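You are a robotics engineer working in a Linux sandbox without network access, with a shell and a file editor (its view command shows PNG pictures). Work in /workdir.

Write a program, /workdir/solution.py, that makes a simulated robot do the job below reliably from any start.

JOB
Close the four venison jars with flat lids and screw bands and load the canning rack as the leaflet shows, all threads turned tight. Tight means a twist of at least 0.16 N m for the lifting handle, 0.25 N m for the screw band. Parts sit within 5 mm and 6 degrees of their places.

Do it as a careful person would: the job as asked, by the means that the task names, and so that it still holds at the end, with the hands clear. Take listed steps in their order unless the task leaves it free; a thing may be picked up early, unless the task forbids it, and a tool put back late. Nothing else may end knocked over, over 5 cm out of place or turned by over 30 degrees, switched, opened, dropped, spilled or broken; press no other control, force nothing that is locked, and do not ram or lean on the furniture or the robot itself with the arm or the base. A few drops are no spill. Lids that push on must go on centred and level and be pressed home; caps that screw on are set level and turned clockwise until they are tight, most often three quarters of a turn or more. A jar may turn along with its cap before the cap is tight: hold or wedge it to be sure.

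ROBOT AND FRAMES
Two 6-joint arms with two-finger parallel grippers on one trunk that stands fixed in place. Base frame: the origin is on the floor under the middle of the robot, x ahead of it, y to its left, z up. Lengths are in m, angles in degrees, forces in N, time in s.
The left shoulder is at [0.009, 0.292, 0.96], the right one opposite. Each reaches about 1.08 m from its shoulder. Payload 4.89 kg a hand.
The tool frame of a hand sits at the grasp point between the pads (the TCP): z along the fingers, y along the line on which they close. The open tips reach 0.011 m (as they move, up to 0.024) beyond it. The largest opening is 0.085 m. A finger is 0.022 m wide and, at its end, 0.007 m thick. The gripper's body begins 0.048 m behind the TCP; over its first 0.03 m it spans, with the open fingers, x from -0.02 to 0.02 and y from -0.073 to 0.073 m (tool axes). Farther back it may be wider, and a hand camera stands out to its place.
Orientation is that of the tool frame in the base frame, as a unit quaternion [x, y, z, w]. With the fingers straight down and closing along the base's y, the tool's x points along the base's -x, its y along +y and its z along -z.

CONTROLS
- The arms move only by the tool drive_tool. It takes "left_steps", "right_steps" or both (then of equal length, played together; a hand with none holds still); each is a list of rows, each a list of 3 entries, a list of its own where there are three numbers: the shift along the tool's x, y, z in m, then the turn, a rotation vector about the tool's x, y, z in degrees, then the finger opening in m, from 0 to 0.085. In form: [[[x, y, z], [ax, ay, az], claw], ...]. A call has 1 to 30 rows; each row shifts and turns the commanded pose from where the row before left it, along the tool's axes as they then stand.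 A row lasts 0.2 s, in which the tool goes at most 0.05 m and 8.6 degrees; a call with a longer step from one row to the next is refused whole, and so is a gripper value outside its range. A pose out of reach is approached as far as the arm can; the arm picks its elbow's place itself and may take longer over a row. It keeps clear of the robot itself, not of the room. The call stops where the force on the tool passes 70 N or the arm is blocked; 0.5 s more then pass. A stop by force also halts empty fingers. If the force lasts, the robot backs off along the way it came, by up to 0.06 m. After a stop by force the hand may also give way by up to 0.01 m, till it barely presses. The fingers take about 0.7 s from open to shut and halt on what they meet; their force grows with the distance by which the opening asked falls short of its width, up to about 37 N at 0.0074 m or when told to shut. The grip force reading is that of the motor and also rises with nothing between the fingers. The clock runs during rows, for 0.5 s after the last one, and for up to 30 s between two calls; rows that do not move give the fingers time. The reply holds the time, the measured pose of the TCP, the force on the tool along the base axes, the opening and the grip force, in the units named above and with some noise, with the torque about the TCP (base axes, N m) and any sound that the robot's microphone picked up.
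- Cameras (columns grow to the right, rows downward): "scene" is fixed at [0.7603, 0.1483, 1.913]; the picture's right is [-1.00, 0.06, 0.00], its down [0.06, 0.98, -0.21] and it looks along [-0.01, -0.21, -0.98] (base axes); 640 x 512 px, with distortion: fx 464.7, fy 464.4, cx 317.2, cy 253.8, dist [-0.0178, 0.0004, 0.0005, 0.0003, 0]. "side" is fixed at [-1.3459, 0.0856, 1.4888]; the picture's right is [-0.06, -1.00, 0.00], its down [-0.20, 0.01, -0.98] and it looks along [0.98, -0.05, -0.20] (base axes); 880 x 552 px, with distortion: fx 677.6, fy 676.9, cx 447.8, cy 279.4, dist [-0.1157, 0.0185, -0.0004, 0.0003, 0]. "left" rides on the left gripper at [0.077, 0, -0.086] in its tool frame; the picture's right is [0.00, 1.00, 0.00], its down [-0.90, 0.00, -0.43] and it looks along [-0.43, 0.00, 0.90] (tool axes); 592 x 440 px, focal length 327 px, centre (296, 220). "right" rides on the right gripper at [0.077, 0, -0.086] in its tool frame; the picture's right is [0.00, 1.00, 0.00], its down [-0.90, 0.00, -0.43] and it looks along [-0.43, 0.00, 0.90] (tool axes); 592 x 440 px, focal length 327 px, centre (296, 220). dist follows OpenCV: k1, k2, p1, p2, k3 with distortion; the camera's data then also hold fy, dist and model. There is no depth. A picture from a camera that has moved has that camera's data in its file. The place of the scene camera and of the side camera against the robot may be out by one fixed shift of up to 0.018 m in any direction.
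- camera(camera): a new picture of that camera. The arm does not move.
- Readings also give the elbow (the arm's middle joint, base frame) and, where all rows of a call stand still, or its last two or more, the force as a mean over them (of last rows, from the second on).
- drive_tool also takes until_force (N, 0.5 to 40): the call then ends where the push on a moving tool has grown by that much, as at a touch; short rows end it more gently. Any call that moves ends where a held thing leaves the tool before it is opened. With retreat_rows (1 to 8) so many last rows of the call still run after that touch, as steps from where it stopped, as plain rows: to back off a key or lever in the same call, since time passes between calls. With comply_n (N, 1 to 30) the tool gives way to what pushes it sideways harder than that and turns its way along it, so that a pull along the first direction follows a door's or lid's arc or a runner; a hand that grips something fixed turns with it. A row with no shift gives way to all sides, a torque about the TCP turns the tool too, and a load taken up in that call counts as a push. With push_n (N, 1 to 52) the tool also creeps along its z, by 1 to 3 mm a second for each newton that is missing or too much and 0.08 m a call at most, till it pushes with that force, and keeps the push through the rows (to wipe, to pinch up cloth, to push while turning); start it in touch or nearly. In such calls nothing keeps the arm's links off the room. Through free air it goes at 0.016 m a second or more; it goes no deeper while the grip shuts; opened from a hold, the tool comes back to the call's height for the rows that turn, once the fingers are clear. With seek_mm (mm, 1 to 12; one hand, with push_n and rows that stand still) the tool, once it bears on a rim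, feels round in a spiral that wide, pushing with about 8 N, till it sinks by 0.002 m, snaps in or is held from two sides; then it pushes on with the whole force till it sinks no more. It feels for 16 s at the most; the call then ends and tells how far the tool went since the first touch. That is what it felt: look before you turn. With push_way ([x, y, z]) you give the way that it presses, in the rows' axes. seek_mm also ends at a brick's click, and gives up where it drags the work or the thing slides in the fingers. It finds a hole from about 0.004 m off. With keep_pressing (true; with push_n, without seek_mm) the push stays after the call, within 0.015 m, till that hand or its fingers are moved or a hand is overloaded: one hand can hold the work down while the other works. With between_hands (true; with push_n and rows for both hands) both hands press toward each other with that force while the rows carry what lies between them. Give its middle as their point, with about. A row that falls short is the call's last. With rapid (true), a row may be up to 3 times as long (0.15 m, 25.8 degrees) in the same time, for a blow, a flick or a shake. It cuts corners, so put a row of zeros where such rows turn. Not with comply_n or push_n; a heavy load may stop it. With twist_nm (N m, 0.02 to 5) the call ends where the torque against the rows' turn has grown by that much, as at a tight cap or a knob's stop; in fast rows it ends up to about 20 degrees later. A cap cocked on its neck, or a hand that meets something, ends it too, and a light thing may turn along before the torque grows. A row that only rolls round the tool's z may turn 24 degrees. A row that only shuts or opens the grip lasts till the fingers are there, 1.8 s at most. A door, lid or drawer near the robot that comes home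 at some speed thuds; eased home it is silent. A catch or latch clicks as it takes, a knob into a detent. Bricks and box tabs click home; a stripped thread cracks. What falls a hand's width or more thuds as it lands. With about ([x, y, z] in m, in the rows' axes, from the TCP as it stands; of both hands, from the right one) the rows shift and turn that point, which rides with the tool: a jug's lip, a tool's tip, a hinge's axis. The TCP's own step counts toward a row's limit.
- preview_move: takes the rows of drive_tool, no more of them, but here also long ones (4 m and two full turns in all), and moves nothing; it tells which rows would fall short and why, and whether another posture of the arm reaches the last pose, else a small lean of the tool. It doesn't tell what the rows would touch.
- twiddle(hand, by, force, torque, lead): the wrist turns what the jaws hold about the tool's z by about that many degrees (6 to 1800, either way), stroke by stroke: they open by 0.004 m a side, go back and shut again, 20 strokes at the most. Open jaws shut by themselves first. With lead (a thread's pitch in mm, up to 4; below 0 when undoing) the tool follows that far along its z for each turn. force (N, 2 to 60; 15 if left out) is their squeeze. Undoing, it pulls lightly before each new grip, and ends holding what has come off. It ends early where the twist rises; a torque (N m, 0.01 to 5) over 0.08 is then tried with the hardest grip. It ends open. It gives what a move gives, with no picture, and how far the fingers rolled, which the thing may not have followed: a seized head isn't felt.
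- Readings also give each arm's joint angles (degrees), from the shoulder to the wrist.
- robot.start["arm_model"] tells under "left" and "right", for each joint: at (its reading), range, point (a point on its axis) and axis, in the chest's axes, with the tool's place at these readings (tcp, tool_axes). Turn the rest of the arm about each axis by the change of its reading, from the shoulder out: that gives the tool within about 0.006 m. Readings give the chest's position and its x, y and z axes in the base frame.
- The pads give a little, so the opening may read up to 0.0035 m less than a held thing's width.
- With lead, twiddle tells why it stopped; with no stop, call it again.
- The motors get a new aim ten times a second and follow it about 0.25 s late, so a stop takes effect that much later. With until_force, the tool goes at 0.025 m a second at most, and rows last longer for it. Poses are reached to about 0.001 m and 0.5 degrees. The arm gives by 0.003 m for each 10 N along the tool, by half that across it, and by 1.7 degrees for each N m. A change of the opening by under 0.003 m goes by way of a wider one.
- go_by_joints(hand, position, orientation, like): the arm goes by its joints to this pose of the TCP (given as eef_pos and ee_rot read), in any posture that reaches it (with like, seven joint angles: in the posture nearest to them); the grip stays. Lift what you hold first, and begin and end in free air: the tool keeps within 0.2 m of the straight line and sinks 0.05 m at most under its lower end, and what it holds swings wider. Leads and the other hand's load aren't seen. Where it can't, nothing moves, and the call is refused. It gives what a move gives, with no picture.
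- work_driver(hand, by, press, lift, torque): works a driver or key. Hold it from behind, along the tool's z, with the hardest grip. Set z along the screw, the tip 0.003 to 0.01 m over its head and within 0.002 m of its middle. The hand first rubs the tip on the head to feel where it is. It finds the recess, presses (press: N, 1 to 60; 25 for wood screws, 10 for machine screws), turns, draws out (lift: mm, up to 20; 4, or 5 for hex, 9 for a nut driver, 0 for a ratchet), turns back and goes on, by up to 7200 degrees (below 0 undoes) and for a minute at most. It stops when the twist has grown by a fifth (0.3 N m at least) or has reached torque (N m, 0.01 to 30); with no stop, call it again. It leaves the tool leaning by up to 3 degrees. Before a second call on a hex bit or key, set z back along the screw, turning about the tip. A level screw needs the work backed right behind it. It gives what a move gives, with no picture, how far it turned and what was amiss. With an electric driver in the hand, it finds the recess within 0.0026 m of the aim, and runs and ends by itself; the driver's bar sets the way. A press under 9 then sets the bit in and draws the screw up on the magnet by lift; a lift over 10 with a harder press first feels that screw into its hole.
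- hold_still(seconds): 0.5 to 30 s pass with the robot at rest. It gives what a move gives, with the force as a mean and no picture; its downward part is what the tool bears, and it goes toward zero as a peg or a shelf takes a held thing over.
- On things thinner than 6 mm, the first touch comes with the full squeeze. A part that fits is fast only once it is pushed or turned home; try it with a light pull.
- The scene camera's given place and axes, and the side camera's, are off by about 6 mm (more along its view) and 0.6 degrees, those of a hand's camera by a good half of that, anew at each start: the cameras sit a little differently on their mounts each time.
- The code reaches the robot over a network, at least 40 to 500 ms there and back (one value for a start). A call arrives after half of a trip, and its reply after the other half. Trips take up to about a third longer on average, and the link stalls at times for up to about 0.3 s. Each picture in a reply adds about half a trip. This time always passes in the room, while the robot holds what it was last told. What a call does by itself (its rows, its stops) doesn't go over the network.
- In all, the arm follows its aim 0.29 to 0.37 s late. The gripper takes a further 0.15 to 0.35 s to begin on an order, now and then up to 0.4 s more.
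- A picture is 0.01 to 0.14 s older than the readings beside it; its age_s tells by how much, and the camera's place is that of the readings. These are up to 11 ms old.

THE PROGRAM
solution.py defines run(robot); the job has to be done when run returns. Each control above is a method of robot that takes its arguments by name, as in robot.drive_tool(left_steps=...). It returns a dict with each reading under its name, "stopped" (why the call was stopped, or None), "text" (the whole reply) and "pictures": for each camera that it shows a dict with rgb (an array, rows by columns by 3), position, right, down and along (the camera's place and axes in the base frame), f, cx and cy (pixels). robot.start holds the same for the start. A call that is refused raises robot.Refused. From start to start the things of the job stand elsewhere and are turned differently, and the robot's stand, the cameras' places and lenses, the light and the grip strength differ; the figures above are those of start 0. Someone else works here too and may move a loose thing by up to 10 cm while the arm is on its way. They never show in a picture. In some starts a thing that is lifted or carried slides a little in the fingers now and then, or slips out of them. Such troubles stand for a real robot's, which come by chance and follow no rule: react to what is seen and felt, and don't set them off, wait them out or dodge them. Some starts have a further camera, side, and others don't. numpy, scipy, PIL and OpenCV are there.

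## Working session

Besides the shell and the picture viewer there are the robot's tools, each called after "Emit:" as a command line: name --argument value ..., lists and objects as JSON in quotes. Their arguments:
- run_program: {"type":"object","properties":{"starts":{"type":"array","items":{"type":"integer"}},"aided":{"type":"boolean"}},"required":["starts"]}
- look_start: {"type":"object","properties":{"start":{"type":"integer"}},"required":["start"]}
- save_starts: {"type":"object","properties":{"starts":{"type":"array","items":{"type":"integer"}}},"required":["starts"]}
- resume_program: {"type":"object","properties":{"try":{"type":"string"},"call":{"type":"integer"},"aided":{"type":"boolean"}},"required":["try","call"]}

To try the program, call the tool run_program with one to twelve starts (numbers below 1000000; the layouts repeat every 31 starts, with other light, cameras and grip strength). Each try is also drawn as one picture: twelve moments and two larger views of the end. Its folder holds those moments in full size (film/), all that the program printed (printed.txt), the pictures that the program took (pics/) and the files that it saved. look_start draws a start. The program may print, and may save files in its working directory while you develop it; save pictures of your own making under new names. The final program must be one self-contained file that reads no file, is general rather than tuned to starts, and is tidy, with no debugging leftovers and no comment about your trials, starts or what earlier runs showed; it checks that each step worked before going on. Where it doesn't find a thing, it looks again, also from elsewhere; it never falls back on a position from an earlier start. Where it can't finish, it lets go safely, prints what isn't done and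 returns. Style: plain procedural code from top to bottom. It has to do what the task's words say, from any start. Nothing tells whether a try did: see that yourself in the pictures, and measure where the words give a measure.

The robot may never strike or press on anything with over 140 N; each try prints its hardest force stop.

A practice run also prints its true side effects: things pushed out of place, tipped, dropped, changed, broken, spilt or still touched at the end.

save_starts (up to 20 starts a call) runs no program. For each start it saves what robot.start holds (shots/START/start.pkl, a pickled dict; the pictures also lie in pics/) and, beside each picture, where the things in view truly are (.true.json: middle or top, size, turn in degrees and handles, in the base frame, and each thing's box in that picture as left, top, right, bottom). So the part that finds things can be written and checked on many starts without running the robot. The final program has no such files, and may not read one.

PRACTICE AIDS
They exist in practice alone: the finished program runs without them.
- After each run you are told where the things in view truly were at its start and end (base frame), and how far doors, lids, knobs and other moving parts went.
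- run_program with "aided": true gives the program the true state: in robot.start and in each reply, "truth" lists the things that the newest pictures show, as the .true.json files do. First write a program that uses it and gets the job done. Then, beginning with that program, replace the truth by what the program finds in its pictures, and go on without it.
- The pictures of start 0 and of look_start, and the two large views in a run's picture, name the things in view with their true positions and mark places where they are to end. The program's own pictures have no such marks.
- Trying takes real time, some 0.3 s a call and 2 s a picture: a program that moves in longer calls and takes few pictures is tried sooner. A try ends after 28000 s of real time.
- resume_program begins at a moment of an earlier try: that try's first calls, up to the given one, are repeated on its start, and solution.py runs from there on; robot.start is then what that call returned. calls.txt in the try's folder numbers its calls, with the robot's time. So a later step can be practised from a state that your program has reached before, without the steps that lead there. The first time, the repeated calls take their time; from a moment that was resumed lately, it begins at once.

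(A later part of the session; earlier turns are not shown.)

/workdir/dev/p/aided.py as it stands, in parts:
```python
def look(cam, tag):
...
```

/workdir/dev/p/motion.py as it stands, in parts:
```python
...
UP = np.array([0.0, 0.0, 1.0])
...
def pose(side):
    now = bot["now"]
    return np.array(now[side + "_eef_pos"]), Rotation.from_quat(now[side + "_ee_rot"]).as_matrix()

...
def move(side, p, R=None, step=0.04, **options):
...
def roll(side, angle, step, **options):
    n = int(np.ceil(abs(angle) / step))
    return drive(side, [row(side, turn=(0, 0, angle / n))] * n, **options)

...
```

```bash
cd /workdir; cat dev/p/aided.py
```

```text
def look(cam, tag):
    r = bot["robot"].camera(camera=cam)
    bot["n"] += 1
    pic = dict(r["pictures"][cam]); rgb = pic.pop("rgb")
    name = f"v{bot['n']:03d}_{cam}_{tag}"
    cv2.imwrite(name + ".png", rgb[:, :, ::-1])
    pickle.dump({"pic": pic, "truth": r.get("truth"), "claw": dict(bot["claw"]), "r": {k: v for k, v in bot["now"].items() if k not in ("pictures", "arm_model")}}, open(name + ".pkl", "wb"))
    return r["truth"]

def things(T, name):
    return [t for t in T if t["name"].endswith(name)]

def nearest(T, name, p):
    c = things(T, name)
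    if not c: return None
    return min(c, key=lambda t: np.linalg.norm(np.array(t["centre"]) - p))

def park(side):
    p = np.array([0.36, 0.42 if side == "left" else -0.34, 1.22])
    travel(side, p, attitude(arm_heading(side, p)), 1.12)

def view(side, target, distance, R):
    return target - distance * R @ SIGHT - R @ EYE

def calibrate(side, c):
    Q = arm_heading(side, c)
    s = 1 if side == "right" else -1
    for k, (yaw, lean, toward, d) in enumerate([(0, 20, 0, 0.31), (-60, 0, 0, 0.25), (-130, 0, 0, 0.33), (40, 0, 0, 0.36), (90, 0, 0, 0.25), (150, 20, -30, 0.27)]):
        R = attitude(Q + s * yaw, lean, Q + s * toward)
        p = view(side, c, d, R) + 0.025 * R[:, 0] * -1
        travel(side, p, R, 1.06); log(side, "cal")
        look(side, f"cal{k}")

SPIRAL = [(0, 0)] + [(r * np.cos(a), r * np.sin(a)) for r, n in ((1, 6), (2, 12)) for a in np.arange(n) * 2 * np.pi / n]

def insert(side, p, R, gap, depth, pitch):
    """p: TCP pose at which the part's end is level with the rim."""
    for i, (dx, dy) in enumerate(SPIRAL):
        settle(side, p + [dx * pitch, dy * pitch, gap], R)
        touch(side, -(gap + depth + 0.004) * UP, step=0.002)
        sunk = p[2] - pose(side)[0][2]
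        log(side, f"peck {i} sunk {sunk*1000:.1f}")
        if sunk > depth - 0.003:
            return True
        move(side, pose(side)[0] + (sunk + gap) * UP)
    return False

def load_jar(k, rack):
    h = "left"
    c = np.array(rack["centre"]); az = rack["yaw"] + 45 + [0, -90, 180, 90][k]
    hole = at_height(c + 0.065 * heading(az), 0.942)
    free = [np.array(t["centre"]) for t in bot["jars"]]
    j = min(free, key=lambda p: np.linalg.norm(p - c))
    bot["jars"] = [t for t in bot["jars"] if np.linalg.norm(t["centre"] - j) > 0.001]
    others = [(np.array(t["centre"]), 0.03) for t in bot["jars"]] + [(c + [0.21, 0.238, 0], 0.128), (c, 0.095)]
    for attempt in range(3):
        Q = arm_heading(h, j)
        yaw = max(Q + np.arange(-80, 81, 10), key=lambda a: min(0.04, min(np.linalg.norm((j + s * 0.06 * heading(a + 90) - o)[:2]) - r for o, r in others for s in (1, -1))) - 1e-5 * abs(a - Q))
        R = attitude(yaw); bot["claw"][h] = OPEN
        travel(h, at_height(j, 1.06), R, 1.09)
        t = nearest(look(h, "jar"), "jar", j)
        moved = np.linalg.norm(t["centre"] - j); j = np.array(t["centre"])
        if moved < 0.005: break
        print("MOVED jar", moved)
    settle(h, at_height(j, 1.03), R, 0.001)
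    touch(h, -0.048 * UP, 8, 0.005)
    print("width", grip(h, SHUT))
    move(h, at_height(j, 1.10), R, step=0.03)
    look(h, "jarheld")
    R = attitude(rack["yaw"] + 45)
    move(h, at_height(hole, 1.105) + 0.05 * heading(rack["yaw"] + 45), R, step=0.03)
    look(h, "hole_a")
    move(h, at_height(hole, 1.10), R)
    T = look(h, "hole_b")
    r2 = things(T, "rack")[0]
    if np.linalg.norm(r2["centre"] - c) > 0.002: print("MOVED rack", r2)
    rack.update(r2); c = np.array(rack["centre"]); az = rack["yaw"] + 45 + [0, -90, 180, 90][k]
    hole = at_height(c + 0.065 * heading(az), 0.942)
    move(h, at_height(hole, 1.10), R)
    move(h, at_height(hole, 1.03), R)
    t = nearest(look(h, "hole_c"), "jar", pose(h)[0]); print(t)
    foot = at_height(t["centre"], t["foot_top_z"][0])
    ok = insert(h, pose(h)[0] + hole - foot, R, 0.004, 0.022, 0.0025)
    grip(h, 0.078)
    move(h, at_height(pose(h)[0], 1.07))
    t = nearest(look(h, "jarin"), "jar", hole); print("JAR", ok, t)

def scoop(p, lean=None):
    d = np.linalg.norm((p - bot["base"]["right"])[:2])
    lean = np.clip(25 + 400 * (d - 0.96), 25, 42) if lean is None else lean
    A = arm_heading("right", p) - (18 if d > 0.93 else 30)
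    return attitude(A + 180, lean, A), lean

def corner(R, claw):
    """from the TCP to the pads' lowest corner"""
    return R @ np.array([-0.011, 0, tip_reach(claw)]) if R[2, 0] > 0 else R @ np.array([0.011, 0, tip_reach(claw)])

def fetch(name, p, width, claw, low):
    h = "right"
    for attempt in range(3):
        R, lean = scoop(p)
        goal = at_height(p, p[2] + low) - corner(R, width)
        bot["claw"][h] = claw
        travel(h, goal - 0.15 * R[:, 2], R, 1.06)
        move(h, goal - 0.06 * R[:, 2], R)
        t = nearest(look(h, name), name, p)
        moved = np.linalg.norm(t["centre"] - p); p = np.array(t["centre"])
        if moved < 0.005: break
        print("MOVED", name, moved)
    settle(h, goal - 0.02 * R[:, 2], R)
    touch(h, 0.02 * R[:, 2], 6, 0.004); log(h, f"down {(pose(h)[0]-goal)*1000}")
    print("width", grip(h, SHUT)); log(h, "gripped")
    move(h, pose(h)[0] + 0.012 * UP)
    move(h, goal - 0.15 * R[:, 2], R, step=0.03)
    print(nearest(look(h, name + "held"), name, pose(h)[0]))
    return lean

def put(name, jar, lean, rim, depth, claw):
    h = "right"
    R, _ = scoop(jar, lean)
    goal = at_height(jar, rim) - corner(R, 0.06)
    back = unit(at_height(R[:, 2], 0))
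    travel(h, goal + 0.03 * UP - 0.06 * back, R, 1.06)
    T = look(h, name + "over")
    jar = np.array(nearest(T, "jar", jar)["centre"]); t = nearest(T, name, pose(h)[0]); print(t)
    p = pose(h)[0] + at_height(jar, rim) - at_height(t["centre"], t["foot_top_z"][0])
    move(h, p + 0.02 * UP, R)
    settle(h, p + 0.004 * UP, R); look(h, name + "close")
    touch(h, -(0.004 + depth + 0.002) * UP, 3, 0.001); log(h, f"set sunk {(p[2]-pose(h)[0][2])*1000:.1f}")
    grip(h, claw)
    move(h, p - 0.05 * R[:, 2], R)
    T = look(h, name + "on"); print("ON", nearest(T, name, at_height(jar, 1.01)), nearest(T, "jar", jar))
    return np.array(nearest(T, "jar", jar)["centre"])

def screw_band(jar):
    h = "right"; Q = arm_heading(h, jar); w = 0.044; bot["claw"][h] = w
    top = at_height(jar, 1.022 + tip_reach(w))
    for stroke in range(2):
        R = attitude(Q + 160)
        if stroke: 
            move(h, pose(h)[0] + 0.022 * UP); roll(h, -300, 22)
        settle(h, top + 0.008 * UP, R)
        touch(h, -0.018 * UP, 4); log(h, "band touch")
        roll(h, 300 if stroke == 0 else 200, 10, push_n=18, twist_nm=0.25); log(h, "rolled")
    drive(h, [row(h)] * 10, push_n=52, keep_pressing=True)
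    for i in range(4):
        roll(h, 12, 2, push_n=52, keep_pressing=True); log(h, "tight")
    move(h, pose(h)[0] + 0.05 * UP)
    T = look(h, "banddone"); print("DONE", nearest(T, "band", at_height(jar, 1.01)), nearest(T, "jar", jar))

def fit_handle(H, rack):
    h = "left"
    for attempt in range(3):
        c = np.array(H["centre"]); az = H["yaw"] - 90; u = heading(az)
        R = attitude(az + 180, 45, az)
        goal = at_height(c - 0.057 * u, 0.938); bot["claw"][h] = 0.08
        travel(h, goal - 0.1 * R[:, 2], R, 1.10)
        H = things(look(h, "handle"), "handle")[0]
        if np.linalg.norm(H["centre"] - c) < 0.005: break
        print("MOVED handle")
    settle(h, goal + 0.02 * UP, R); look(h, "handlenear")
    touch(h, -0.02 * UP, 6, 0.004)
    print("width", grip(h, SHUT))
    move(h, at_height(goal, 1.16), R, step=0.03); look(h, "handleheld")
    k = np.array(rack["centre"]); az = rack["yaw"]; u = heading(az)
    R = attitude(az, 45, az)
    move(h, at_height(goal, 1.16), R); look(h, "handleup")
    move(h, at_height(k, 1.16) - 0.0146 * u, R); look(h, "handleover")
    move(h, at_height(k, 1.11) - 0.0146 * u, R); T = look(h, "handlestud")
    H = things(T, "handle")[0]; print(H); k = np.array(things(T, "rack")[0]["centre"])
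    ok = insert(h, pose(h)[0] + at_height(k, 0.963) - at_height(H["centre"], H["foot_top_z"][0]), R, 0.003, 0.010, 0.0014)
    if not ok: return
    grip(h, 0.08)
    move(h, pose(h)[0] - 0.05 * R[:, 2]); look(h, "handlestand")
    k = at_height(k, 1.078); yaw = az - 90
    for stroke in range(9):
        R = attitude(yaw); bot["claw"][h] = 0.075
        if stroke == 0:
            yaw = az + 90; R = attitude(yaw)
            travel(h, k + 0.04 * UP, R, 1.12); look(h, "handletop")
        else:
            roll(h, -180, 22)
        settle(h, k, R, 0.0007); grip(h, SHUT); p0 = pose(h)[0]
        stop = roll(h, 180, 7.5, push_n=8, twist_nm=0.13); log(h, "handle turn")
        if stop: break
        k = at_height((p0 + pose(h)[0]) / 2, k[2] - 0.0006)
        grip(h, 0.075)
    for i in range(12):
        roll(h, 3, 1, push_n=18); log(h, "handle tight")
        if bot["now"][h + "_moment"][2] > 0.3: break
    grip(h, 0.06); move(h, pose(h)[0] + 0.06 * UP); print(things(look(h, "handledone"), "handle"))

def run(robot):
    begin(robot)
    log("left", "start"); log("right", "start")
    park("left"); park("right")
    T = look("scene", "first")
    rack = dict(things(T, "rack")[0]); bot["jars"] = things(T, "jar"); lids = things(T, "lid"); bands = things(T, "band"); H = things(T, "handle")[0]
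    print([len(x) for x in (bot["jars"], lids, bands)])
    c = at_height(rack["centre"], 0.942)
    calibrate("right", c); park("right"); calibrate("left", c)
    for k in range(len(bot["jars"])):
        load_jar(k, rack)
    park("left")
    T = look("scene", "jars")
    c = np.array(rack["centre"])
    jars = [at_height(c + 0.065 * heading(rack["yaw"] + 45 + a), 0.966) for a in (90, 180, 0, -90)]
    for k, t in enumerate(lids):
        lean = fetch("lid", np.array(t["centre"]), 0.054, 0.072, -0.002)
        jars[k] = put("lid", jars[k], lean, 1.012, 0.003, 0.068)
    for k, t in enumerate(bands):
        lean = fetch("band", np.array(t["centre"]), 0.062, 0.074, -0.006)
        jars[k] = put("band", jars[k], lean, 1.014, 0.008, 0.074)
        screw_band(jars[k])
    park("right")
    look("scene", "bands")
    fit_handle(H, rack)
    park("left")
    look("scene", "end")
```

```bash
cd /workdir; python - <<'E'
s=open('dev/p/aided.py').read()
s=s.replace("move(h, pose(h)[0] + 0.022 * UP); roll(h, -300, 22)","move(h, top + 0.02 * UP); move(h, top + 0.02 * UP); roll(h, -300, 22)")
s=s.replace("    move(h, pose(h)[0] + 0.05 * UP)\n    T = look(h, \"banddone\")","    move(h, top + 0.045 * UP); move(h, top + 0.045 * UP)\n    T = look(h, \"banddone\")")
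open('dev/p/aided.py','w').write(s)
E
cat dev/p/motion.py dev/p/aided.py > solution.py; ls runs/019_start2 | head -150 | tr '\n' ' '; cat dev/mm.py; cat dev/geo.py
```

```text
calls.txt film film.png pics printed.txt solution.py v001_scene_first.pkl v001_scene_first.png v002_right_cal0.pkl v002_right_cal0.png v003_right_cal1.pkl v003_right_cal1.png v004_right_cal2.pkl v004_right_cal2.png v005_right_cal3.pkl v005_right_cal3.png v006_right_cal4.pkl v006_right_cal4.png v007_right_cal5.pkl v007_right_cal5.png v008_left_cal0.pkl v008_left_cal0.png v009_left_cal1.pkl v009_left_cal1.png v010_left_cal2.pkl v010_left_cal2.png v011_left_cal3.pkl v011_left_cal3.png v012_left_cal4.pkl v012_left_cal4.png v013_left_cal5.pkl v013_left_cal5.png v014_left_jar.pkl v014_left_jar.png v015_left_jarheld.pkl v015_left_jarheld.png v016_left_hole_a.pkl v016_left_hole_a.png v017_left_hole_b.pkl v017_left_hole_b.png v018_left_hole_c.pkl v018_left_hole_c.png v019_left_jarin.pkl v019_left_jarin.png v020_left_jar.pkl v020_left_jar.png v021_left_jarheld.pkl v021_left_jarheld.png v022_left_hole_a.pkl v022_left_hole_a.png v023_left_hole_b.pkl v023_left_hole_b.png v024_left_hole_c.pkl v024_left_hole_c.png v025_left_jarin.pkl v025_left_jarin.png v026_left_jar.pkl v026_left_jar.png v027_left_jarheld.pkl v027_left_jarheld.png v028_left_hole_a.pkl v028_left_hole_a.png v029_left_hole_b.pkl v029_left_hole_b.png v030_left_hole_c.pkl v030_left_hole_c.png v031_left_jarin.pkl v031_left_jarin.png v032_left_jar.pkl v032_left_jar.png v033_left_jarheld.pkl v033_left_jarheld.png v034_left_hole_a.pkl v034_left_hole_a.png v035_left_hole_b.pkl v035_left_hole_b.png v036_left_hole_c.pkl v036_left_hole_c.png v037_left_jarin.pkl v037_left_jarin.png v038_scene_jars.pkl v038_scene_jars.png v039_right_lid.pkl v039_right_lid.png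 v040_right_lidheld.pkl v040_right_lidheld.png v041_right_lidover.pkl v041_right_lidover.png v042_right_lidclose.pkl v042_right_lidclose.png v043_right_lidon.pkl v043_right_lidon.png v044_right_lid.pkl v044_right_lid.png v045_right_lidheld.pkl v045_right_lidheld.png v046_right_lidover.pkl v046_right_lidover.png v047_right_lidclose.pkl v047_right_lidclose.png v048_right_lidon.pkl v048_right_lidon.png v049_right_lid.pkl v049_right_lid.png v050_right_lidheld.pkl v050_right_lidheld.png v051_right_lidover.pkl v051_right_lidover.png v052_right_lidclose.pkl v052_right_lidclose.png v053_right_lidon.pkl v053_right_lidon.png v054_right_lid.pkl v054_right_lid.png v055_right_lidheld.pkl v055_right_lidheld.png v056_right_lidover.pkl v056_right_lidover.png v057_right_lidclose.pkl v057_right_lidclose.png v058_right_lidon.pkl v058_right_lidon.png v059_right_band.pkl v059_right_band.png v060_right_bandheld.pkl v060_right_bandheld.png v061_right_bandover.pkl v061_right_bandover.png v062_right_bandclose.pkl v062_right_bandclose.png v063_right_bandon.pkl v063_right_bandon.png v064_right_banddone.pkl v064_right_banddone.png v065_right_band.pkl v065_right_band.png v066_right_bandheld.pkl v066_right_bandheld.png v067_right_bandover.pkl v067_right_bandover.png v068_right_bandclose.pkl v068_right_bandclose.png v069_right_bandon.pkl v069_right_bandon.png v070_right_banddone.pkl v070_right_banddone.png v071_right_band.pkl v071_right_band.png v072_right_bandheld.pkl v072_right_bandheld.png import sys,cv2,numpy as np
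# mm.py out ncol scale files...
out,nc,sc=sys.argv[1],int(sys.argv[2]),float(sys.argv[3])
ims=[]
for f in sys.argv[4:]:
    im=cv2.imread(f); im=cv2.resize(im,None,fx=sc,fy=sc,interpolation=cv2.INTER_CUBIC if sc>1 else cv2.INTER_AREA)
    cv2.putText(im,'/'.join(f.split('/')[-3:]).replace('pics/',''),(3,14),0,0.45,(0,255,255),1); ims.append(im)
H=max(i.shape[0] for i in ims);W=max(i.shape[1] for i in ims)
ims=[cv2.copyMakeBorder(i,0,H-i.shape[0],0,W-i.shape[1],0) for i in ims]
while len(ims)%nc: ims.append(ims[0]*0)
cv2.imwrite(out,np.vstack([np.hstack(ims[i:i+nc]) for i in range(0,len(ims),nc)]))
import numpy as np, cv2, pickle
def project(p,X):
    X=np.asarray(X,float); d=X-np.array(p['position'])
    z=d@np.array(p['along']); x=d@np.array(p['right'])/z; y=d@np.array(p['down'])/z
    if 'dist' in p and p['dist'] is not None:
        k1,k2,p1,p2,k3=p['dist']; r2=x*x+y*y; g=1+k1*r2+k2*r2*r2+k3*r2**3
        x,y=x*g+2*p1*x*y+p2*(r2+2*x*x), y*g+p1*(r2+2*y*y)+2*p2*x*y
    return np.stack([p['cx']+p['f']*x,p['cy']+p.get('fy',p['f'])*y],-1)
def rect(p,c,z,half,res):
    n=int(2*half/res)
    u=(np.arange(n)-(n-1)/2)*res
    X=np.stack([c[0]-u[:,None]+0*u[None],c[1]-u[None]+0*u[:,None],np.full((n,n),z)],-1)
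    uv=project(p,X).astype(np.float32)
    return cv2.remap(p['rgb'],uv[...,0],uv[...,1],cv2.INTER_CUBIC)
def L(f): return pickle.load(open(f,'rb'))
```

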